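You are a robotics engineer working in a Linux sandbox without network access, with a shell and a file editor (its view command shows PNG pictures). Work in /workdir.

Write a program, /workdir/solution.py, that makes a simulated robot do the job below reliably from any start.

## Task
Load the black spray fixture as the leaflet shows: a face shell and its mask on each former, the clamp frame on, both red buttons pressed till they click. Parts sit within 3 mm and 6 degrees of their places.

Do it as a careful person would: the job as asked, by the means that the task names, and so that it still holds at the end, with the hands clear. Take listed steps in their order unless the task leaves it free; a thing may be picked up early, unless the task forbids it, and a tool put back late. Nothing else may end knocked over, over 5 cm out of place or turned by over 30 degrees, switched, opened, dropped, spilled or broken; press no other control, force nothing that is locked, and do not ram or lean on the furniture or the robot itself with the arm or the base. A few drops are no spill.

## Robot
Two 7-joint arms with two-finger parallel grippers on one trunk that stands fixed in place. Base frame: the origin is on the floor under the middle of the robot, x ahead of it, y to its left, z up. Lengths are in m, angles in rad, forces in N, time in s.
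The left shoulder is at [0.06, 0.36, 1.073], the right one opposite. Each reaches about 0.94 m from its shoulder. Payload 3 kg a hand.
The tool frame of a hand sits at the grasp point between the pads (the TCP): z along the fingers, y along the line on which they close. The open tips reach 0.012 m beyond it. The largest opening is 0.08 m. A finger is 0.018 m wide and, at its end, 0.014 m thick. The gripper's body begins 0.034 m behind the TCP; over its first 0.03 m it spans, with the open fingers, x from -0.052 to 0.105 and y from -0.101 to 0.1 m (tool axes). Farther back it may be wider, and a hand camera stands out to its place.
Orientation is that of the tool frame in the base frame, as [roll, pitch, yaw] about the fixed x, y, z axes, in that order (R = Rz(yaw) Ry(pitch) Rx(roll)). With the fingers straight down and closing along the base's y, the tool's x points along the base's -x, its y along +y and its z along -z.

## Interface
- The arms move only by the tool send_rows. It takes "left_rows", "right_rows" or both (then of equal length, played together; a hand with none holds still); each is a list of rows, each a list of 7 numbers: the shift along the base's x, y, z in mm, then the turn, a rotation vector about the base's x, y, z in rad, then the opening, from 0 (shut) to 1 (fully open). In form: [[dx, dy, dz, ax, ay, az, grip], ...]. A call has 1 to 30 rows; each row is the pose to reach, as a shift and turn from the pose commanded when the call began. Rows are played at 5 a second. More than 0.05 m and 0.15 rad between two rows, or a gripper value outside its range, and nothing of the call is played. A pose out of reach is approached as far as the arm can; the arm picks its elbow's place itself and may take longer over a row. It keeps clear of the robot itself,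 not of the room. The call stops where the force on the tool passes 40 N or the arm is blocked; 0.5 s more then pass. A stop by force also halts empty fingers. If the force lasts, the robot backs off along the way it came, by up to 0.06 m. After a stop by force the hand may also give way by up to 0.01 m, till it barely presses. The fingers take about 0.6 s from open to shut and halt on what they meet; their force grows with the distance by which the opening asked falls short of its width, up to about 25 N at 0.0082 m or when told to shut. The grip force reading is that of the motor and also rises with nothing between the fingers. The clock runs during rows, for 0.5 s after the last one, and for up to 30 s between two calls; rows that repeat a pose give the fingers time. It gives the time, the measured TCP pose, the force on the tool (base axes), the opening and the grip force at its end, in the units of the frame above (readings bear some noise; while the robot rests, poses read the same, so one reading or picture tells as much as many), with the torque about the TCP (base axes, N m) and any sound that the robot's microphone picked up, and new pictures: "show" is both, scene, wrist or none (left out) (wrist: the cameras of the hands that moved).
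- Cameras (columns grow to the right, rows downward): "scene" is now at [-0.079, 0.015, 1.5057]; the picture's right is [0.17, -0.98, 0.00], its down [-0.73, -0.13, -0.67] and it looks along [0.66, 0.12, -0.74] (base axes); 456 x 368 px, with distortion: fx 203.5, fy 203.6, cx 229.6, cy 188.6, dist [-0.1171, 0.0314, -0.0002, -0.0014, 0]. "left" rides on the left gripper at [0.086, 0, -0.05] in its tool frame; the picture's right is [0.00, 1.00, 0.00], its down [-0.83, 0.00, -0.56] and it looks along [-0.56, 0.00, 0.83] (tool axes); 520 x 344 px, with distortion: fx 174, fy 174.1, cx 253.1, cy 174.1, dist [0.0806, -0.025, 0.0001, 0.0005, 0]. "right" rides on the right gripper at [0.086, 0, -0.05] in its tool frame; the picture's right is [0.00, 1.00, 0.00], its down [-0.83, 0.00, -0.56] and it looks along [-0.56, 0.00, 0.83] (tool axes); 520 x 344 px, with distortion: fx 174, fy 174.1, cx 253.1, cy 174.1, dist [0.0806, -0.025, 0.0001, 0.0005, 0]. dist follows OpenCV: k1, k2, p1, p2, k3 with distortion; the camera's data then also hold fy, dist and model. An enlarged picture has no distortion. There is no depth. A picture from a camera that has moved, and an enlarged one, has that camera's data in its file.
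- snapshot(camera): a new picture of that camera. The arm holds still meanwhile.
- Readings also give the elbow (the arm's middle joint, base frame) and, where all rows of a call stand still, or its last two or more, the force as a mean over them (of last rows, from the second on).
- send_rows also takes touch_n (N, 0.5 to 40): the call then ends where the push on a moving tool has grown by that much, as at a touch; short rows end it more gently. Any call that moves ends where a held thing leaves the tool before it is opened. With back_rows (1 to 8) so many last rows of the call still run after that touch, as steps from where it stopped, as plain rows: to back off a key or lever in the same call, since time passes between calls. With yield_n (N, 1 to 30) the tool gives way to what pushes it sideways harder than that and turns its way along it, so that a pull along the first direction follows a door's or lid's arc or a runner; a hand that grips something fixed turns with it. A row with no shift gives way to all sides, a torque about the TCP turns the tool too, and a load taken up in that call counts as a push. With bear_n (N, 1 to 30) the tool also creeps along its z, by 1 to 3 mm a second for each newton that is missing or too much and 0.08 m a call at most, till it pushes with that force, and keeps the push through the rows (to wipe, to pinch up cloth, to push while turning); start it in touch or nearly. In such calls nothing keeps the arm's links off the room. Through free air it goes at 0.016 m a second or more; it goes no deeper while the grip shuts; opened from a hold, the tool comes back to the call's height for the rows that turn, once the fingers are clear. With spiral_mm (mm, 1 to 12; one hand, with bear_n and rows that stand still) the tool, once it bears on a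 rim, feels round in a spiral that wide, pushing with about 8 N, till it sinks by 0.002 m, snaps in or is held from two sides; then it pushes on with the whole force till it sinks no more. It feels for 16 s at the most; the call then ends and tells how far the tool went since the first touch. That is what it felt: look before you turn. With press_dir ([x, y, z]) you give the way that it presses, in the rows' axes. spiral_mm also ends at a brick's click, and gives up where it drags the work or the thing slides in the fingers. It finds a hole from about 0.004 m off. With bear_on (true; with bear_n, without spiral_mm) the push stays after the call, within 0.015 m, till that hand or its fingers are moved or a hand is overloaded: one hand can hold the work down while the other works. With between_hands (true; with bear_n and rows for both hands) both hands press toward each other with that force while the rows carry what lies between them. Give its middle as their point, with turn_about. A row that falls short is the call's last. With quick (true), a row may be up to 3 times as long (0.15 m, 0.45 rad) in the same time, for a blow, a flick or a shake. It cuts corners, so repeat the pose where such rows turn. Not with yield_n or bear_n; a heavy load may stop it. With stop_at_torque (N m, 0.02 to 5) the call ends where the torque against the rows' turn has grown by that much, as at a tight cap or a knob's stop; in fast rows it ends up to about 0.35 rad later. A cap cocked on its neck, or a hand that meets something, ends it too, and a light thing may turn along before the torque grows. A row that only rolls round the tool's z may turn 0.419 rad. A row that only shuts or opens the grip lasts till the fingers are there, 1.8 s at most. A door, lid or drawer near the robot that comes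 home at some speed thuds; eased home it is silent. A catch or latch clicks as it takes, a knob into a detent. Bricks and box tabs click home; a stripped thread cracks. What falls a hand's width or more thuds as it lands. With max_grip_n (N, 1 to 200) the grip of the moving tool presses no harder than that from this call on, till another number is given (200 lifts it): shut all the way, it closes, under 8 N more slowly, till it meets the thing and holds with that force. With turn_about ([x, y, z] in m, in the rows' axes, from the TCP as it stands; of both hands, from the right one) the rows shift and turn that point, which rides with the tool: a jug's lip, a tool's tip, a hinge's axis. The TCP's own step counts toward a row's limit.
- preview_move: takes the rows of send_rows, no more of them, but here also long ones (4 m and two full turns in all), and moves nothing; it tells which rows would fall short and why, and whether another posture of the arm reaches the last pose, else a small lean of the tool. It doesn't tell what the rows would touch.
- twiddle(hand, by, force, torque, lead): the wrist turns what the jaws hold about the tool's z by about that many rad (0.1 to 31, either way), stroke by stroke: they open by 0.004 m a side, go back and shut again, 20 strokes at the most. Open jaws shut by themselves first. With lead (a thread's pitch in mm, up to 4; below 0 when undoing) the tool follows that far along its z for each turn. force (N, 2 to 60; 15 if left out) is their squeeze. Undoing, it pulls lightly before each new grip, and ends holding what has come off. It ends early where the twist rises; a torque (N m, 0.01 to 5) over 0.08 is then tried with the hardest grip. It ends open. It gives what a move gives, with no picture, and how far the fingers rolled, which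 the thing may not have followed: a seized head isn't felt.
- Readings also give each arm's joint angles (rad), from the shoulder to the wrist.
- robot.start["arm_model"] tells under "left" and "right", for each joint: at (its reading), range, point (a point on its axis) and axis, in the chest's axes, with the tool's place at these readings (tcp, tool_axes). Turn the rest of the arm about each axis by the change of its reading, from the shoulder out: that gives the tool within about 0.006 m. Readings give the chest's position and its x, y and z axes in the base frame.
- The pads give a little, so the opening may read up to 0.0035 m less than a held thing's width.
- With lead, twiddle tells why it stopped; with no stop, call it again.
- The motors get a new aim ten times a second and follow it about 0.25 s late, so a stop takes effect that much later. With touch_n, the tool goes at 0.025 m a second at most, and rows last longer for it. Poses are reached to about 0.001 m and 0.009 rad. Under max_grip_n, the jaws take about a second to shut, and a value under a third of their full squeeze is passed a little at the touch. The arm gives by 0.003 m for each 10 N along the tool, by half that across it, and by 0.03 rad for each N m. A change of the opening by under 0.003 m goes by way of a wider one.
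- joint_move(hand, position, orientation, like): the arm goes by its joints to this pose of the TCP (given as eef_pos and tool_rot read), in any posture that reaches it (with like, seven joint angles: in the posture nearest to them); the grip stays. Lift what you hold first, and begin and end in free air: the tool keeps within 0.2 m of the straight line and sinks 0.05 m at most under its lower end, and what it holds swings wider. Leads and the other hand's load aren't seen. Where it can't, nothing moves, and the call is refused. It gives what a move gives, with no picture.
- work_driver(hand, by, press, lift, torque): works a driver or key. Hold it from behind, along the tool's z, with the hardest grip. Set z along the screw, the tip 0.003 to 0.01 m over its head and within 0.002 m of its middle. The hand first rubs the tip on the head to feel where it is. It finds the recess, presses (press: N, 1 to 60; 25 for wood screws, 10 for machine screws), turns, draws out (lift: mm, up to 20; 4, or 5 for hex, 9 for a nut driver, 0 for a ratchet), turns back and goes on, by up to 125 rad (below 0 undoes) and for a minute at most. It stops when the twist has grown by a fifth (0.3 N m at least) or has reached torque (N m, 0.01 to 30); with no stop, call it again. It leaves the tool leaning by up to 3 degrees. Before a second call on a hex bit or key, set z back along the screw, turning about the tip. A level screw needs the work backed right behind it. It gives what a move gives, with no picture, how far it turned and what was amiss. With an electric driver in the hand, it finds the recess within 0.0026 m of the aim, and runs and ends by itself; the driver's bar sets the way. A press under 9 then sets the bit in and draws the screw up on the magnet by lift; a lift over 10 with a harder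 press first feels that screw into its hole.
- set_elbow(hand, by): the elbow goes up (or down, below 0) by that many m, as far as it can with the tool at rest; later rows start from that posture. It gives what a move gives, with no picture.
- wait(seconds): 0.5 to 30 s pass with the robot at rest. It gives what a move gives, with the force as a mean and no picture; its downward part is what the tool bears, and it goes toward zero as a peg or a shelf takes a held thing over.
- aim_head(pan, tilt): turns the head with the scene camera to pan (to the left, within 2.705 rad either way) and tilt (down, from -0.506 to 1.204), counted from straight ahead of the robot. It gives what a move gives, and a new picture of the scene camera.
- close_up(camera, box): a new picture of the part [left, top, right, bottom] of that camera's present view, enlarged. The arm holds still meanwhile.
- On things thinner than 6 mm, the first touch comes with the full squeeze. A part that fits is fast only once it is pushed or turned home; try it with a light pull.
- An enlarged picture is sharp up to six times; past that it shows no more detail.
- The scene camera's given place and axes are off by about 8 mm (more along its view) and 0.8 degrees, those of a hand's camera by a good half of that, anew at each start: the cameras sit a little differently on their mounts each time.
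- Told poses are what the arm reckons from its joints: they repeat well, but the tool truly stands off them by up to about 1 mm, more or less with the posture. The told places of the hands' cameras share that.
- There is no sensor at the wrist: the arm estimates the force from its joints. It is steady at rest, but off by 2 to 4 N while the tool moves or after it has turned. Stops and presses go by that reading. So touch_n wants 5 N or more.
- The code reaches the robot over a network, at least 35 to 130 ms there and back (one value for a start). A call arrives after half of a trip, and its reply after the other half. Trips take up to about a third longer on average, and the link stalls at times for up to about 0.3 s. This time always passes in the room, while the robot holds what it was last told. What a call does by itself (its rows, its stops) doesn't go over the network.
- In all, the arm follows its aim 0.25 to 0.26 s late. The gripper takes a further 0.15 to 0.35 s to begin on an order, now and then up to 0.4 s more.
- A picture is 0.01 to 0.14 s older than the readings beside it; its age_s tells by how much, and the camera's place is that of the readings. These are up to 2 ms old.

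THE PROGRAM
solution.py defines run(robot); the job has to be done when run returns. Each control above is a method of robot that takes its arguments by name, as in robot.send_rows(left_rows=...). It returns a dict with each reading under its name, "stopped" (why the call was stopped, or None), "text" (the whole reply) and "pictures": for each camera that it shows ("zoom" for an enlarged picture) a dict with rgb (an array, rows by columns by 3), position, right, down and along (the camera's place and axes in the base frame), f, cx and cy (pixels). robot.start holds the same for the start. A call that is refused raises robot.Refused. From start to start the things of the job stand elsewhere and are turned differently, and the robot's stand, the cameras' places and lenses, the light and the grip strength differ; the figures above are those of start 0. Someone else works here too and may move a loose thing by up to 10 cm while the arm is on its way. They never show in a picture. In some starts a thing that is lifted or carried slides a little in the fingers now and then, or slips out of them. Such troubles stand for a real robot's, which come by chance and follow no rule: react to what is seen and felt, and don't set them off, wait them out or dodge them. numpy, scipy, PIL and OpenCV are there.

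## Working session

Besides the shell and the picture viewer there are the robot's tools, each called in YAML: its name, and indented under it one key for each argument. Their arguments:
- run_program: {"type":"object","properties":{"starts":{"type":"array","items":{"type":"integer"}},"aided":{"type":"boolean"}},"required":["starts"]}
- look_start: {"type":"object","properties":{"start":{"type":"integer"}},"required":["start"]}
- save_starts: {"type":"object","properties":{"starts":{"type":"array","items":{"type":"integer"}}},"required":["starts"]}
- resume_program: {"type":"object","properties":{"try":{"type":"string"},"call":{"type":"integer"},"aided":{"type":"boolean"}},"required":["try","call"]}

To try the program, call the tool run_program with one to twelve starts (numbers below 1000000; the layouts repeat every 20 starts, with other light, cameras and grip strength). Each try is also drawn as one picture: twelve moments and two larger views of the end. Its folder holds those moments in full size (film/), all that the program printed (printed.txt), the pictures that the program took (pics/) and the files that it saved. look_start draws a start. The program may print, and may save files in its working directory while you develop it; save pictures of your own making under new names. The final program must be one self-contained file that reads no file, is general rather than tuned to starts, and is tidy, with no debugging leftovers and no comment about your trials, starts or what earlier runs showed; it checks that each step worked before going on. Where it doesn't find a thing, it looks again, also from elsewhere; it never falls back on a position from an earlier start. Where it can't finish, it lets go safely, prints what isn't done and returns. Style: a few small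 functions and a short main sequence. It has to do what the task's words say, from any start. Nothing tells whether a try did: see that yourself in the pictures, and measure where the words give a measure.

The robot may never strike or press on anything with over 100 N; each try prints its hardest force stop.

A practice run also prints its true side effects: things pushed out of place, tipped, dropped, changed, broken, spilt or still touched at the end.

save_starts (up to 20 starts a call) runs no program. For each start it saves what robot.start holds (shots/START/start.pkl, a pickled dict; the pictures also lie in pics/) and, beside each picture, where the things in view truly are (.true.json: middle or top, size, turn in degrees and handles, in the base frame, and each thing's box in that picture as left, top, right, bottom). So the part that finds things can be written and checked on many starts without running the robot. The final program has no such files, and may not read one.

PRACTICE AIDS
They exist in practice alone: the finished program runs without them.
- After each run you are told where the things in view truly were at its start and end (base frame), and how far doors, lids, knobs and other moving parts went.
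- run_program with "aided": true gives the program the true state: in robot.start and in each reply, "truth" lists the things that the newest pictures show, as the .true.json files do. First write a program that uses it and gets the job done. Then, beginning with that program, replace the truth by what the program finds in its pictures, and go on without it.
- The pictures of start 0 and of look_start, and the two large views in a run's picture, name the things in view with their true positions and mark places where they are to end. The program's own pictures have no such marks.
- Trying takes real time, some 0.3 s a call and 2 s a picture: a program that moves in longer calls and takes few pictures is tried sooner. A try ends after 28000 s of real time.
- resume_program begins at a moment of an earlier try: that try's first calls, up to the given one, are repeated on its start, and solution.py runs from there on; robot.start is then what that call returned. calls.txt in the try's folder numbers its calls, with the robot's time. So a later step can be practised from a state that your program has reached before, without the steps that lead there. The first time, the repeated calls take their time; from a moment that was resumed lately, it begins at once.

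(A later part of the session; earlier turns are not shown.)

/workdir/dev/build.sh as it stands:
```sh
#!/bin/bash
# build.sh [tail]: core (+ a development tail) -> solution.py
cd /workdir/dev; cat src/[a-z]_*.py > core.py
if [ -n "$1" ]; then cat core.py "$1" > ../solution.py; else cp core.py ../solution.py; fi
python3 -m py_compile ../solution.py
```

```bash
cd /workdir/dev; cat src/e_parts.py src/f_handle.py
```

```text
# ---------------------------------------------------------------- finding the parts

TILES = [(x, y) for x in (-0.14, 0.17) for y in (-0.29, 0.01, 0.31)]     # beside the fixture, covering the bench


def middle_of(kind, T):
    return pose(apply(T, kind.shape.middle))


def around(kind, T, margin):
    """The corners of a box that holds a part, with a margin."""
    return patch(T, *(kind.shape.half + margin))


def has_colour(view, kind, T, others=()):
    return norm(view.colour(kind.shape, T, others) - kind.colour) < 0.45


def likeness(views, kind, T, others=()):
    scores = [match(view, kind.shape, T, others) * has_colour(view, kind, T, others) for view in views]
    return min(np.mean(scores), min(scores) + 0.1)


def is_new(bench, kind, T):
    return all(norm(middle_of(kind, T) - middle_of(kind, p.pose)) > 0.7 * min(kind.shape.half)
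               for p in bench.parts if p.kind.name == kind.name)


def scan(view, kind, middle, span, step, keep, tilt=(0, 0)):
    """Scored poses within a span of the middle that have the edges and the colour of a part with this tilt."""
    turn = 2 * np.pi / (kind.symmetry if norm(tilt) in FLAT else 1)
    yaws = np.linspace(0, turn, max(1, int(turn * kind.shape.radius / step / 1.5)), endpoint=False)
    tumble = pose(kind.shape.middle, tilt=tilt) @ pose(-kind.shape.middle)
    return [hit for hit in search(view, kind.shape, middle, (span, span), step, yaws, keep, tumble)
            if has_colour(view, kind, hit[1])]


def flattened(bench, kind, T):
    """The nearest pose that lies flat, either way up, on what is under it."""
    over, floor = pose(tilt=(np.pi * (T[2, 2] < 0), 0)), bench.on_bench(0, 0)[2, 3] if kind in TRAYS else bench.floor(T)
    return pose((*middle_of(kind, T)[:2, 3], floor + kind.shape.middle[2]), yaw_of(T @ over)) @ over @ pose(-kind.shape.middle)


def spot(bench, views, kind, last, span, others=()):
    """The pose of a part within a span of its last one, or None. It keeps that height and tilt, or lies flat, if that fits."""
    score, flat = partial(likeness, views, kind, others=others), flattened(bench, kind, last)
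    guess = flat if kind.shape.moved(last, flat) < 6 * MM else last
    guesses = [guess] + [T for _, T in scan(views[-1], kind, guess, span, 2 * MM, 2)]
    if kind in (EYE_MASK, MOUTH_MASK):
        guesses += [T @ pose(yaw=np.pi) for T in guesses[1:2]]
    level = max((locate(kind.shape, views, T, (5 * MM, 0.3 * MM, 0.007, 0.1), others=others)[0] for T in guesses), key=score)
    free = max((locate(kind.shape, views, T, (5 * MM, 4 * MM, 0.1, 0.1), others=others)[0] for T in (level, last)), key=score)
    best = free if score(free) > score(level) + 0.1 else level
    return best if score(best) > 0.5 else None


def views_of(bench, arm, kind, points):
    """The hand's view of a part; the frame's ends are out of its sight, so the head looks too."""
    views = [arm.look(points)]
    if kind is FRAME:
        views.append(bench.overlook(points))
        views[1].blockers.append((hand_shape(round(arm.width / MM)), inv(views[1].pose) @ arm.at))
    return views


def hand_view(bench, points, aside=0.0):
    """A view of these points from high above, by the hand that is nearer to them."""
    arm = min(bench.arms, key=lambda a: norm(a.shoulder - points.mean(0)))
    x, y, _ = apply(inv(bench.fixture), points.mean(0))
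    over = bench.on_bench(min(x, 0.08), np.clip(y, -0.3, 0.2) + aside, 0.2)
    over[0, 3] = max(over[0, 3], arm.shoulder[0] + 0.32)
    park(bench, *(a for a in bench.arms if a is not arm))
    travel(bench, arm, over)
    return arm.look(points)


def overview(bench, look):
    """Views that cover the bench, each with its middle."""
    park(bench, *bench.arms)
    return [(T, look(patch(T, 0.2, 0.21))) for T in (bench.on_bench(x, y) for x, y in TILES)]


def hints(tiles, kind, tilts):
    """Distinct rough poses of a part in these views, the likeliest first, each with the view."""
    step, kept = 3 * MM if kind.shape.radius < 0.1 else 4.5 * MM, []
    hits = [(score * (1 - 0.3 * np.sin(norm(tilt))), T, view)       # on its side, a part shows few edges
            for middle, view in tiles if view.heed.sum() > 100 for tilt in tilts
            for score, T in scan(view, kind, raised(middle, kind.lies_at), 0.16, step, 10, tilt)]
    for _, T, view in sorted(hits, key=lambda hit: -hit[0])[:150]:
        if all(kind.shape.moved(T, other) > 2.5 * step for other, _ in kept):
            kept.append((T, view))
    return kept


def confirm(bench, kind, T):
    """Note a loose part if the head sees it close to this pose."""
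    if bench.lacks(kind) and is_new(bench, kind, T):
        T = spot(bench, [bench.overlook(around(kind, T, 25 * MM))], kind, T, 10 * MM)
        if T is not None and is_new(bench, kind, T):
            bench.parts.append(Part(kind, T))


def survey(bench):
    """Find the parts as they were laid out."""
    bench.latest = overview(bench, bench.overlook)
    for kind in KINDS:
        for T, _ in hints(bench.latest, kind, kind.tumbles[:1])[:15]:
            confirm(bench, kind, T)


def slide(views, shape, T, eye):
    """Move a rough pose toward the eye that saw it, to where it best suits other views."""
    ray = unit(eye - T[:3, 3])
    return max((pose(ray * way) @ T for way in np.arange(-12, 80, 4) * MM),
               key=lambda T: sum(match(view, shape, T, blur=1.5 * MM) for view in views))


def variants(kind, T):
    """A pose turned round, turned over and tipped in the ways that leave much the same outline."""
    middle = pose(kind.shape.middle)
    tips = np.array([(0, 0), (1, 0), (-1, 0), (0, 1), (0, -1)]) * 12 * MM / kind.shape.half[::-1]
    return [T @ middle @ pose(yaw=yaw, tilt=(over, 0)) @ pose(tilt=tip) @ inv(middle)
            for yaw, over, tip in product(FLAT[:1 + (kind.symmetry == 1)], FLAT[:1 + (kind is not FRAME)], tips)]


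def can_rest(bench, kind, T):
    """Whether a pose is neither inside something nor up in the air."""
    gap = min(shape.gap(apply(inv(where) @ T, kind.shape.points)) for shape, where in bench.things())
    height = apply(T, kind.shape.corners)[:, 2].min() - bench.on_bench(0, 0)[2, 3]
    return min(gap, height) > -3 * MM and (gap < 3 * MM or height < 18 * MM)


def identify(bench, kind, views, guesses):
    """The pose, grown from rough guesses, in which a part best explains these views; None if there is none."""
    def merit(T):      # a vivid colour tells more, flat is likelier, and an upturned part has an upright one's outline too
        return (likeness(views, kind, T, bench.things()) * (1 + 0.15 * norm(kind.colour)) - 0.2 * (not can_rest(bench, kind, T))
                + 0.03 * (abs(T[2, 2]) > 0.998) + 0.06 * (T[2, 2] < -0.3))

    fits = []
    for least in (0.3, 0.45, 0.66):
        fitted = [locate(kind.shape, views, T, sigma, widths)[0] for T in guesses for sigma, widths in
                  (((4 * MM, 4 * MM, 0.1, 0.2), (3, 2, *WIDTHS)), ((8 * MM, 8 * MM, 1, 1), np.geomspace(5, 0.5, 14)))]
        fits += [(merit(T), T) for T in fitted if is_new(bench, kind, T)]
        score, best = max(fits, key=lambda f: f[0], default=(0, None))
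        if score < least:
            return None
        guesses = variants(kind, best)
    return best


def leads(bench, kind):
    """Ever wider lists of hints at a missing part: in what has changed since the last step, where
    such a part was once seen, and, flat or tumbled, in all that the head and then the hands see."""
    tiles = overview(bench, bench.overlook)
    for (_, view), (_, then) in zip(tiles, bench.latest):
        view.compare(then)
    yield hints(tiles, kind, kind.tumbles)
    yield [(p.pose, bench.head) for p in bench.traces if p.kind is kind]
    for look in (bench.overlook, partial(hand_view, bench)):
        tiles = overview(bench, look)
        yield hints(tiles, kind, kind.tumbles[:1])
        yield hints(tiles, kind, kind.tumbles[1:])


def hunt(bench, kind):
    """Find the parts of a kind that were moved or fell, however they lie, by two closer views of each likely place."""
    def at(place, hint):
        return apart(middle_of(kind, hint[0]), place) < 20 * MM

    for stage, rest in enumerate(leads(bench, kind)):
        searched = bench.searched.setdefault((kind, stage), [])
        rest = sorted((h for h in rest if is_new(bench, kind, h[0])), key=lambda h: sum(at(T, h) for T in searched))
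        for _ in range(4):
            if not rest:
                break
            place = middle_of(kind, rest[0][0])
            here, rest = [h for h in rest if at(place, h)], [h for h in rest if not at(place, h)]
            views = [hand_view(bench, patch(place, *kind.shape.radius + (0.05, 0.03)), s * 0.11) for s in BOTH]
            T = identify(bench, kind, views, [slide(views, kind.shape, T, view.pose[:3, 3]) for T, view in here[:14]])
            searched.append(place)
            if T is not None:
                bench.parts.append(Part(kind, T))
            if not bench.lacks(kind):
                return bench.searched.clear()


def review(bench):
    """See that the loose parts are where they were, and hunt for the others and the one last handled."""
    last = [p for p in bench.parts if not p.seated]
    bench.forget(*last)
    for part in last:
        if not (bench.hold and part is bench.hold.part):
            confirm(bench, part.kind, part.pose)
    for kind in filter(bench.lacks, KINDS):
        hunt(bench, kind)


def free_spot(bench, kind):
    """The barest place before the fixture, within reach of both arms."""
    park(bench, *bench.arms)
    spots = [bench.on_bench(x, y, 3 * MM) for x in (-0.13, -0.16, -0.19) for y in np.linspace(-0.16, 0.04, 11)]
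    view = bench.overlook(np.vstack([around(kind, T, 40 * MM) for T in spots]))
    edges = norm(edge_field(view, 2.0), axis=2)
    dx, dy = kind.shape.half + 30 * MM
    floor = np.reshape(np.meshgrid(np.linspace(-dx, dx, 40), np.linspace(-dy, dy, 40), 0), (3, -1)).T
    return min(spots, key=lambda T: sample(edges, view.pixels(apply(inv(view.pose) @ T, floor))[None]).mean())


# ---------------------------------------------------------------- handling

GAP = 7 * MM                 # how much wider than a part the open jaws stand
MEETING = (0.45, 0, 0.96)    # where the hands pass a part
PLAY = np.array([3 * MM, 1.5 * MM, 2 * MM, 0.006, 0.05, 0.02])     # of a part between the pads, in the hand's frame


@dataclass(eq=False)
class Hold:
    """A way to take a part from its origin to a goal; hand is the hand's pose in the part's frame."""
    arm: Arm
    part: Part
    grasp: Grasp
    hand: np.ndarray
    origin: np.ndarray
    goal: np.ndarray
    shut: bool = False


def awkwardness(bench, arm, part, hand, opening):
    """The cost of a hand pose at a part, from the room round the hand and the arm's posture."""
    if not arm.reaches(hand):
        return np.inf
    bulk = hand_bulk(opening)
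    room = min(apply(hand, bulk.corners)[:, 2].min() - bench.on_bench(0, 0)[2, 3],
               clearance(bulk, hand, bench.things(but=part)), clearance(bulk, hand, bench.furniture) / 4 - 1.5 * MM)
    if room < 0:
        return np.inf
    return (3 * max(0, 1 - room / (4 * MM)) + 2 * max(0, 0.25 - arm.roll_margin(hand))
            + 10 * max(0, arm.stretch(hand) - 0.62) + 0.15 * abs(yaw_of(hand)))


def choose(bench, parts, goals, use, last):
    """The best way to take one of these parts to one of these goals, or None; the last choice is favoured."""
    best, least = None, np.inf
    for grasp, part, arm in product(sorted(parts[0].kind.grasps, key=lambda g: g.flaw), parts, bench.arms):
        cost = grasp.flaw + 0.3 * (apart(part.pose, arm.at) > 0.3)
        cost -= 1.5 * (last is not None and (arm, part, grasp) == (last.arm, last.part, last.grasp))
        if grasp.use <= use and cost < least:
            cost += awkwardness(bench, arm, part, part.pose @ grasp.pose, grasp.width + GAP)
            for goal in goals:
                if cost < least and (total := cost + awkwardness(bench, arm, part, goal @ grasp.pose, grasp.width + GAP)) < least:
                    best, least = Hold(arm, part, grasp, grasp.pose, part.pose, goal), total
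    return best


def approach(bench, parts, goals, use):
    """Bring a hand just over one of the parts, looking at it on the way; None if no grasp for that use will do."""
    hold, low = None, False
    for _ in range(8):
        hold = choose(bench, parts, goals, use, hold)
        if hold is None:
            return None
        arm, part, hand = hold.arm, hold.part, hold.part.pose @ hold.hand
        bench.hold = hold
        over = apart(inv(hand) @ arm.at, np.eye(4)) < 15 * MM and norm((arm.at - hand)[:3, :3]) < 0.3
        if over and low:
            return hold
        park(bench, *(a for a in bench.arms if a is not arm))
        arm.opening, low = min(hold.grasp.width + GAP, FULL_OPENING), over
        if low:
            arm.go(backed(hand, 24 * MM), step=5 * MM, touch_n=12)
        else:
            travel(bench, arm, backed(hand, 75 * MM))
        views = views_of(bench, arm, part.kind, around(part.kind, part.pose, 20 * MM))
        seen = spot(bench, views, part.kind, part.pose, 16 * MM, bench.things(but=part))
        if seen is None:
            raise Trouble(f"a {part.kind.name} is not where it was")
        if apart(seen, part.pose) < 7 * MM:     # an error of the overview, which its neighbours share
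            for other in bench.parts:
                if other is not part and not other.seated and apart(other.pose, seen) < 0.16:
                    other.pose = pose((*(seen - part.pose)[:2, 3], 0)) @ other.pose
        part.pose = seen
    raise Trouble("the hand did not get over a part")


def grip(hold):
    """Lower the hand round the part and shut it."""
    arm, hand = hold.arm, hold.part.pose @ hold.hand
    arm.go(backed(hand, 20 * MM), step=8 * MM)
    if not arm.move(hand, step=2.5 * MM, touch_n=6):
        if (inv(hand) @ arm.at)[2, 3] > 8 * MM:
            raise Trouble(f"a finger met something beside the {hold.part.kind.name}")
        arm.go(backed(arm.at, MM))
    arm.jaws(0)
    if abs(arm.width - hold.grasp.width) > 5 * MM:
        raise Trouble(f"the grip missed the {hold.part.kind.name}")
    hold.hand, hold.shut = backed(hold.hand, (inv(hand) @ arm.at)[2, 3]), True


def carry(bench, hold, goal):
    """Take the held part to a pose, no higher on the way than the things under it demand."""
    arm, cell, origin = hold.arm, 4 * MM, bench.fixture[:2, 3] - 1.0
    heights = np.full((500, 500), bench.on_bench(0, 0, 19 * MM)[2, 3])     # over mat and paint masks too

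    def cells(points):
        return tuple(((points[:, :2] - origin) / cell).astype(int).T)

    for shape, T in bench.things(but=hold.part):
        np.maximum.at(heights, cells(apply(T, shape.points)), apply(T, shape.points)[:, 2])
    heights = maximum_filter(heights, 7)
    outline = hold.part.kind.shape.points
    load = np.vstack([apply(inv(hold.hand), np.vstack([outline, outline * (0.5, 0.5, 1)])), hand_bulk(arm.width).points])
    hands = [arm.at, *arm.path(arm.at, route(bench, arm, goal @ hold.hand), 15 * MM)]
    lows = [T[2, 3] + (heights[cells(apply(T, load))] - apply(T, load)[:, 2]).max() + 5 * MM for T in hands]
    arm.go(*(raised(T, z - T[2, 3]) for T, z in zip(hands, maximum_filter(lows, 3))), goal @ hold.hand, step=16 * MM)


def measure(bench, hold):
    """See how the held part lies to the fixture and correct the grasp to suit; gives the largest change."""
    arm, part, kind = hold.arm, hold.part, hold.part.kind
    guess = arm.at @ inv(hold.hand)
    views = views_of(bench, arm, kind, np.vstack([around(kind, guess, 8 * MM), patch(hold.goal, 0.05, 0.045)]))
    for view in views:
        others = bench.seated() + [(kind.shape, guess)]
        seen, found = locate(FIXTURE, [view], bench.fixture, (1.5 * MM, MM, 0.003, 0.004), others=others)
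        if found < 0.4:
            raise Trouble("the fixture is not in view")
        view.pose = bench.fixture @ inv(seen) @ view.pose

    def held(x):
        return arm.at @ nudge(x) @ inv(hold.hand)

    small, large = (fit(kind.shape, views, lambda x: [inv(v.pose) @ held(x) for v in views], play, widths)[0]
                    for play, widths in ((PLAY, WIDTHS), (PLAY * (2, 1, 2, 3, 3, 5), (6, 5, 4, 3, *WIDTHS))))
    slid = match(views[0], kind.shape, held(large)) > match(views[0], kind.shape, held(small)) + 0.08
    hold.hand = hold.hand @ inv(nudge(large if slid else small))
    part.pose = arm.at @ inv(hold.hand)
    if match(views[0], kind.shape, part.pose) < 0.5:
        raise Trouble(f"the {kind.name} is not in the hand as it was gripped")
    return kind.shape.moved(guess, part.pose)


def lower(hold):
    """Push the lined-up part down to its seat; tells whether it got there."""
    arm, stroke = hold.arm, hold.part.kind.stroke
    home = hold.goal @ hold.hand
    if arm.move(raised(home, stroke - 5 * MM), step=1.2 * MM, touch_n=8):
        arm.move(raised(home, -1.5 * MM), step=2.5 * MM, touch_n=12)
    return (arm.at - home)[2, 3] < 2 * MM


def release(hold):
    hold.part.pose, hold.shut = hold.arm.at @ inv(hold.hand), False
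    hold.arm.jaws(hold.grasp.width + GAP)
    hold.arm.go(backed(hold.arm.at, 35 * MM), step=8 * MM)


def seat(bench, hold):
    """Carry the held part over its place, line it up and put it on."""
    arm, kind = hold.arm, hold.part.kind
    hover = raised(hold.goal, kind.stroke + 7 * MM)
    carry(bench, hold, hover)
    for _ in range(6):
        if measure(bench, hold) < 2.5 * MM:
            arm.settle(raised(hover, -4.5 * MM) @ hold.hand, kind.shape.radius)
            if lower(hold):
                return release(hold)
        arm.go(raised(arm.at, (hover @ hold.hand - arm.at)[2, 3]), hover @ hold.hand, step=4 * MM)
    raise Trouble(f"the {kind.name} did not go on")


def set_down(bench, hold):
    """Put the held part down at its goal on the bench."""
    carry(bench, hold, raised(hold.goal, 16 * MM))
    hold.arm.move(raised(hold.goal, -6 * MM) @ hold.hand, step=2 * MM, touch_n=6)
    release(hold)


def hand_over(bench, hold, place):
    """Pass a part that is held from below to the other hand; gives that hand's hold, bound for the place."""
    giver, part = hold.arm, hold.part
    taker, side = next(a for a in bench.arms if a is not giver), np.sign(giver.shoulder[1])

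    def cost(grasp):      # the less that the hands are twisted against each other, the easier for their wrists
        hand = inv(hold.hand) @ grasp.pose
        room = clearance(hand_bulk(grasp.width + GAP), hand, [(hand_shape(round(giver.width / MM)), np.eye(4))])
        return grasp.flaw + 10 * grasp.use + 100 * (room < 2 * MM) - hand[0, 0]

    grasp = min(part.kind.grasps, key=cost)
    x, y = (inv(hold.hand) @ grasp.pose)[:2, 0]
    give = pose(MEETING, -np.arctan2(y, x) / 2, (-side * SQUARE, 0))
    take = give @ inv(hold.hand) @ grasp.pose
    taken = Hold(taker, part, grasp, grasp.pose, *[place @ pose(yaw=-yaw_of(grasp.pose))] * 2)
    taker.opening = min(grasp.width + GAP, FULL_OPENING)
    for arm, hand in ((giver, give), (taker, take)):
        aside = backed(hand, 0.14)
        travel(bench, arm, pose(aside[:3, 3], yaw_of(aside)))
        arm.go(aside, backed(hand, 0.04 * (arm is taker)))
    guess = giver.at @ inv(hold.hand)
    views = [arm.look(around(part.kind, guess, 15 * MM)) for arm in (giver, taker)]
    part.pose, _ = locate(part.kind.shape, views, guess, (4 * MM, 3 * MM, 0.1, 0.15), (5, 4, 3, 3, *WIDTHS))
    grip(taken)
    bench.hold = taken
    giver.jaws(hold.grasp.width + GAP)
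    giver.go(backed(give, 0.04), backed(give, 0.14), step=0.02)
    park(bench, giver)
    taker.go(pose(taker.at[:3, 3]))
    return taken


def press(bench, button):
    """Push a button down with the shut fingertips till it has clicked."""
    arm = min(bench.arms, key=lambda a: apart(a.at, button.pose))
    top = pose(apply(button.pose, (0, 0, 34 * MM)), yaw_of(arm.at))
    arm.jaws(0)
    travel(bench, arm, raised(top, 10 * MM))
    for force in (18, 32):
        arm.settle(raised(top, 4 * MM), 0)
        arm.move(raised(top, -6 * MM - force * 0.4 * MM), step=1.2 * MM, touch_n=force)
        arm.go(raised(top, 20 * MM), step=0.01)
        if sum(a.clicks for a in bench.arms) > sum(p.seated and p.kind is BUTTON for p in bench.parts):
            return
    raise Trouble("a button did not click")
```

```bash
cd /workdir/dev; cat src/g_job.py; cat t_dbg.py quiet.py t_drop.py t_blind.py
```

```text
# ---------------------------------------------------------------- the job

def relay_goals(kind, place):
    """Poses at a place from which a part drops flat, with the grasps to use; upright ones first."""
    yield [place], SEATING
    for tilt in (0, 0.4, np.pi, np.pi - 0.4, 0.8, np.pi - 0.8, np.pi - 1.2, SQUARE):
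        ways = [0] if tilt in FLAT else np.arange(8) * np.pi / 4
        goals = [place @ pose(yaw=yaw) @ pose(tilt=(tilt * np.cos(way), tilt * np.sin(way))) for way in ways for yaw in range(-2, 4)]
        yield [raised(T, place[2, 3] - apply(T, kind.shape.corners)[:, 2].min()) for T in goals], FLIPPING


def relay(bench, parts):
    """Put one of the parts down in the open, if possible upright, so that it can be taken to its place."""
    kind = parts[0].kind
    place = free_spot(bench, kind)
    for goals, use in relay_goals(kind, place):
        if hold := approach(bench, parts, goals, use):
            grip(hold)
            set_down(bench, hand_over(bench, hold, place) if hold.grasp.use == FLIPPING else hold)
            hold.part.pose = flattened(bench, kind, hold.part.pose)
            return [hold.part]
    bench.forget(parts[0])
    raise Trouble(f"no hand can take the {kind.name}")


def fetch(bench, kind, y):
    """Bring a hand over a part that it can seat at this y. One that lies on the fixture goes first."""
    parts = [p for p in bench.loose(kind) if clearance(kind.shape, p.pose, [(FIXTURE, bench.fixture)]) < 20 * MM]
    parts = parts or bench.loose(kind)
    if not parts:
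        raise Trouble(f"no {kind.name} was found")
    for _ in range(4):
        if hold := approach(bench, parts, bench.places(kind, y), SEATING):
            return hold
        parts = relay(bench, parts)
    raise Trouble(f"no hand can take the {kind.name} to its place")


def put_on(bench, kind, y):
    """Put a part of this kind on its place, and see that it sits."""
    hold = fetch(bench, kind, y)
    grip(hold)
    seat(bench, hold)
    views = views_of(bench, hold.arm, kind, around(kind, hold.goal, 10 * MM))
    seen = spot(bench, views, kind, hold.goal, 4 * MM, bench.things(but=hold.part))
    if seen is None or not bench.sits(Part(kind, seen), y):
        raise Trouble(f"the {kind.name} does not sit right")
    hold.part.pose = hold.goal
    return hold.part


def load(bench, kind, y):
    """Do one step of the leaflet; tells whether a part had to be brought for it."""
    there = next((p for p in bench.loose(kind) if bench.sits(p, y)), None)
    part = there or put_on(bench, kind, y)
    if kind is BUTTON:
        press(bench, part)
    part.seated = True
    return there is None


def inspect(bench):
    """See from the head that the parts on the fixture are still there, but for shells under their masks."""
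    park(bench, *bench.arms)
    view = bench.overlook(patch(bench.fixture, 0.07, 0.19))
    seated = [p for p in bench.parts if p.seated]
    for part in seated:
        covered = part.kind is SHELL and sum(apart(p.pose, part.pose) < 10 * MM for p in seated) > 1
        if not covered and match(view, part.kind.shape, part.pose, bench.things(but=part), blur=MM) < 0.35:
            bench.forget(part)
            raise Trouble(f"a {part.kind.name} is no longer in its place")
    bench.latest = overview(bench, bench.overlook)


def let_go(bench):
    """Take the empty hands away, and put back what is held."""
    hold = bench.hold
    if hold:
        hold.shut &= hold.arm.width > 3 * MM
    busy = hold.arm if hold and hold.shut else None
    for arm in bench.arms:
        if arm is not busy and not is_parked(arm):
            arm.jaws(max(arm.opening, arm.width + GAP))
            arm.move(backed(arm.at, 35 * MM), step=0.01)
            park(bench, arm)
    if busy:
        hold.goal = hold.origin
        set_down(bench, hold)
        park(bench, busy)


def work(bench):
    """Do the steps in their order; after a mishap, let go and look for them anew."""
    mishaps = []      # how many steps were left at each
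    while mishaps.count(len(bench.to_do())) < 8:
        try:
            if mishaps or any(map(bench.lacks, KINDS)):
                let_go(bench)
                review(bench)
            for kind, y in bench.to_do():
                if load(bench, kind, y):
                    inspect(bench)
            return
        except (Trouble, bench.robot.Refused) as trouble:
            print("Trouble:", trouble)
            mishaps.append(len(bench.to_do()))
            if bench.hold:
                bench.hold.grasp.flaw += 1


def run(robot):
    bench = Bench(robot)
    try:
        park(bench, *bench.arms)
        find_fixture(bench)
        calibrate(bench)
        find_furniture(bench)
        survey(bench)
        work(bench)
        let_go(bench)
    except (Trouble, robot.Refused) as trouble:
        print("Giving up:", trouble)
    left = [kind.name for kind, _ in bench.to_do()]
    print("Not done: " + ", ".join(left) if left else "The fixture is loaded.")


# ---- development hooks
import time, pickle, os
np.set_printoptions(precision=2,suppress=True,linewidth=170)
T0=time.time(); os.makedirs('ov',exist_ok=True); NOV=[0]
SHAPES={id(k.shape):k.name for k in KINDS}; SHAPES.update({id(FIXTURE):'fixture',id(TRAYS[0].shape):'tray0',id(TRAYS[1].shape):'tray1',id(BOOTH):'booth',id(LEAFLET):'leaflet'})
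def say(*a): print('%4.0f'%(time.time()-T0),*a,flush=True)
def six(D): return '[%s|%s]'%(' '.join('%.1f'%v for v in D[:3,3]/MM),' '.join('%.1f'%v for v in np.degrees(Rotation.from_matrix(D[:3,:3]).as_rotvec())))
def where(T): return '(%.4f %.4f %.4f y%.0f t%.1f)'%(*T[:3,3],np.degrees(yaw_of(T)),np.degrees(norm(tilt_of(T))))
def keep(tag,v,items,others=()):
    NOV[0]+=1
    d=dict(v.__dict__); d['rgb']=v.rgb.astype(np.uint8); d['heed']=np.uint8(v.heed); d['blockers']=[(next((o for o in range(0,82) if hand_shape(o) is s),None),T) for s,T in v.blockers]
    pickle.dump((tag,d,[(SHAPES[id(s)],T) for s,T in items],[(SHAPES[id(s)],T) for s,T in others]),open('ov/%03d_%s.pkl'%(NOV[0],tag),'wb'))
    return NOV[0]
_spot=spot
def spot(bench,views,kind,guess,span,others=()):
    T=_spot(bench,views,kind,guess,span,others)
    n=[keep('spot',view,[(kind.shape,guess if T is None else T)],others) for view in views]
    say(n,'spot',kind.name,'NONE '+where(guess) if T is None else where(T)+' d'+six(inv(guess)@T)+' m%.2f'%min(match(v,kind.shape,T,others) for v in views))
    return T
_views_of=views_of; LASTV=[None]
def views_of(*a):
    LASTV[0]=_views_of(*a); return LASTV[0]
_measure=measure
def measure(bench,hold):
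    g=hold.hand
    try: return _measure(bench,hold)
    finally:
        P=hold.arm.at@inv(hold.hand); sh=hold.part.kind.shape
        n=[keep('meas',v,[(sh,P),(FIXTURE,bench.fixture)],bench.seated()) for v in LASTV[0]]
        say(n,'  meas shift',six(inv(hold.hand)@g),'part-goal',six(inv(hold.goal)@P),'m',' '.join('%.2f/%.2f'%(match(v,sh,P),match(v,FIXTURE,bench.fixture,bench.seated()+[(sh,P)])) for v in LASTV[0]))
_move=Arm.move
def move(self,*g,**o):
    ok=_move(self,*g,**o); r=self.reply
    snd=[l for l in r['text'].split('\n') if any(w in l.lower() for w in ('thud','sound','heard','crack'))]
    if not ok or snd or VERBOSE[0]: say('   move',self.side,'ok' if ok else 'STOP %s'%str(r['stopped']).replace('the force on the tool changed by as much as was asked; the commanded pose now lies on the row\'s line, as far along as the tool got','touch'),'miss',six(inv(g[-1])@self.at),'F',self.force,'w%.1f'%(self.width/MM),snd or '')
    return ok
Arm.move=move; VERBOSE=[0]
_lower=lower
def lower(hold):
    say('  before lower',six(inv(hold.goal)@hold.arm.at@inv(hold.hand)))
    r=_lower(hold); say('  lower',r,six(inv(hold.goal)@hold.arm.at@inv(hold.hand)),'F',hold.arm.force); return r
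_grip=grip
def grip(hold):
    say('grip',hold.part.kind.name,hold.arm.side,'grasp',six(hold.hand),'at',where(hold.part.pose))
    r=_grip(hold); say('  width %.1f'%(hold.arm.width/MM),'clock',hold.arm.reply['clock']); return r
_press=press
def press(*a):
    VERBOSE[0]=1
    try: return _press(*a)
    finally: VERBOSE[0]=0
_load=load; NL=[0]
def load(b,kind,y):
    NL[0]+=1; save_state(b,NL[0]); say('LOAD',NL[0],kind.name,y,'clock',max(a.reply['clock'] for a in b.arms)); return _load(b,kind,y)
_let_go=let_go
def let_go(b):
    save_state(b,'t%d'%NL[0]); say('LETGO clock',max(a.reply['clock'] for a in b.arms),[where(a.at) for a in b.arms]); return _let_go(b)
SH={v:k for k,v in SHAPES.items()}
def save_state(b,name):
    d=dict(F=b.fixture,furn=[T for s,T in b.furniture],corr=[a.correction for a in b.arms],hc=b.head_correction,head={k:v for k,v in b.head.__dict__.items()},parts=[(KINDS.index(p.kind),p.pose,p.seated) for p in b.parts],
           mount=[a.mount for a in b.arms],wide=[a.wide.__dict__ for a in b.arms],sh=[(a.shoulder,a.roll_range) for a in b.arms],clock=max(a.reply['clock'] for a in b.arms))
    if str(name)[0]=='t': d['latest']=[(T,dict(v.__dict__,rgb=np.uint8(v.rgb),heed=1)) for T,v in b.latest]
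    pickle.dump(d,open('state_%s.pkl'%name,'wb'))
def load_state(robot,path):
    d=pickle.load(open(path,'rb')); b=Bench.__new__(Bench); b.robot=robot; b.arms=[]; b.hold=None
    def mk(x): v=View.__new__(View); v.__dict__.update(x); v.heed=1; return v
    r=robot.wait(seconds=0.5)
    for i,side in enumerate(('left','right')):
        a=Arm.__new__(Arm); a.robot,a.side=robot,side; a.shoulder,a.roll_range=d['sh'][i]; a.clicks=0; a.read(r); a.opening=a.width; a.wide=mk(d['wide'][i]); a.mount=d['mount'][i]; a.correction=d['corr'][i]; b.arms.append(a)
    b.head=mk(d['head']); b.head_correction=d['hc']; b.fixture=d['F']; b.furniture=list(zip((BOOTH,LEAFLET),d['furn'])); b.parts=[Part(KINDS[k],T,s) for k,T,s in d['parts']]
    b.traces=[]; b.searched={}
    b.latest=[]
    for T,w in d.get('latest',()):
        v=mk(w); v.rgb=np.float32(v.rgb); b.latest.append((T,v))
    return b
_hand_view=hand_view; HV=[]
def hand_view(*a):
    v=_hand_view(*a); HV.append(v); return v
_identify=identify
def identify(b,kind,views,guesses):
    t=time.time(); T=_identify(b,kind,views,guesses); R=guesses[0] if T is None else T
    ns=[keep('hunt',v,[(kind.shape,R)],b.things()) for v in views]; pickle.dump(guesses,open('ov/guess%03d.pk'%ns[0],'wb'))
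    say(ns,'  place','NONE' if T is None else '',where(R),' '.join('%.2f'%match(v,kind.shape,R,b.things()) for v in views),'middle',apply(R,kind.shape.middle)/MM,'%.0f s'%(time.time()-t)); return T
_hunt=hunt
_leads=leads; HUNTING=[0]
def leads(b,kind):
    HUNTING[0]=1
    for i,r in enumerate(_leads(b,kind)): say('STAGE',i,kind.name,len(r),'hints'); yield r
_hints=hints; NH=[0]
def hints(tiles,kind,tilts):
    r=_hints(tiles,kind,tilts)
    if HUNTING[0]: say('HUNT',kind.name,'hand' if tiles[0][1].blockers else 'head'); say('  tiles',[keep('tile',v,[(kind.shape,T) for T,w in r[:20] if w is v]) for _,v in tiles])
    return r
_relay=relay
def relay(b,parts): say('RELAY'); return _relay(b,parts)
_hand_over=hand_over
def hand_over(b,hold,place):
    global locate
    L=locate
    def locate(shape,views,guess,*a,**k):
        T,f=L(shape,views,guess,*a,**k); say([keep('ho',v,[(shape,T)]) for v in views],'  handover fit',six(inv(guess)@T),'%.2f'%f,[round(float(match(v,shape,T)),2) for v in views]); return T,f
    try: return _hand_over(b,hold,place)
    finally: locate=L
_inspect=inspect
def inspect(b):
    global match
    M=match; out=[]; V=[]
    def match(v,shape,*a,**k): r=M(v,shape,*a,**k); out.append('%s %.2f'%(SHAPES[id(shape)][:5],r)); V[:]=[v]; return r
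    try: return _inspect(b)
    finally: match=M; say('INSPECT',[keep('insp',v,b.seated()) for v in V],*out)
_choose=choose
def choose(*a):
    t=time.time(); r=_choose(*a)
    if time.time()-t>3: say('  choose took %.0f s'%(time.time()-t))
    return r


import builtins
_log=open('log.txt','w')
def say(*a): builtins.print('%4.0f'%(time.time()-T0),*a,flush=True,file=_log)
def print(*a): say(*a); builtins.print(*[str(x)[:130] for x in a])

RNG=np.random.default_rng(int(time.time()*1000)%100000); DROPS=[0]
PDROP={'face shell':0.1,'brass eye mask':0.3,'steel mouth mask':0.4,'clamp frame':0.6,'red button':0.4}
_carry=carry
def carry(b,hold,goal):
    arm=hold.arm
    if DROPS[0]>=3 or hold.origin is hold.goal or FIXTURE.gap(apply(inv(b.fixture),[hold.goal[:3,3]]))>0.03 or RNG.random()>PDROP[hold.part.kind.name]: return _carry(b,hold,goal)
    DROPS[0]+=1
    def go(*goals,**o):
        del arm.go
        ps=arm.path(arm.at,goals,o['step']); k=RNG.integers(3,len(ps)); h=RNG.uniform(0,0.04)*(hold.part.kind is SHELL); ps=[raised(T,h*min(1,i/4)) for i,T in enumerate(ps)]
        if k>3: arm.move(*ps[:k-3],step=0.02)
        rows=[[*((T-arm.at)[:3,3]/MM),*Rotation.from_matrix(T[:3,:3]@arm.at[:3,:3].T).as_rotvec(),0 if i<1 else 1] for i,T in enumerate(ps[k-3:k+3])]
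        arm.read(b.robot.send_rows(**{arm.side+'_rows':np.array(rows).tolist()})); say('DROP',hold.part.kind.name,k,len(ps),where(arm.at))
        arm.opening=0.08; arm.move(raised(arm.at,0.02)); arm.jaws(0)
        raise Trouble('injected drop')
    arm.go=go
    return _carry(b,hold,goal)

BLIND=[0,0]
_grip2=grip
def grip(hold):
    if BLIND[0]<2 and hold.origin is not hold.goal and RNG.random()<0.12:
        BLIND[0]+=1; BLIND[1]=RNG.random()<0.5; say('DROP none, blind',hold.part.kind.name,where(hold.part.pose),'no trace' if BLIND[1] else '')
        raise Trouble('injected loss of sight')
    return _grip2(hold)
_hunt2=hunt
def hunt(b,kind):
    if BLIND[1]: b.traces=[]; BLIND[1]=0
    return _hunt2(b,kind)
```

```bash
cd /workdir/dev; ./build.sh; cp -r src bak/src_037; wc -l ../solution.py; grep -n "pickle\|open(" ../solution.py
```

```text
1299 ../solution.py
```

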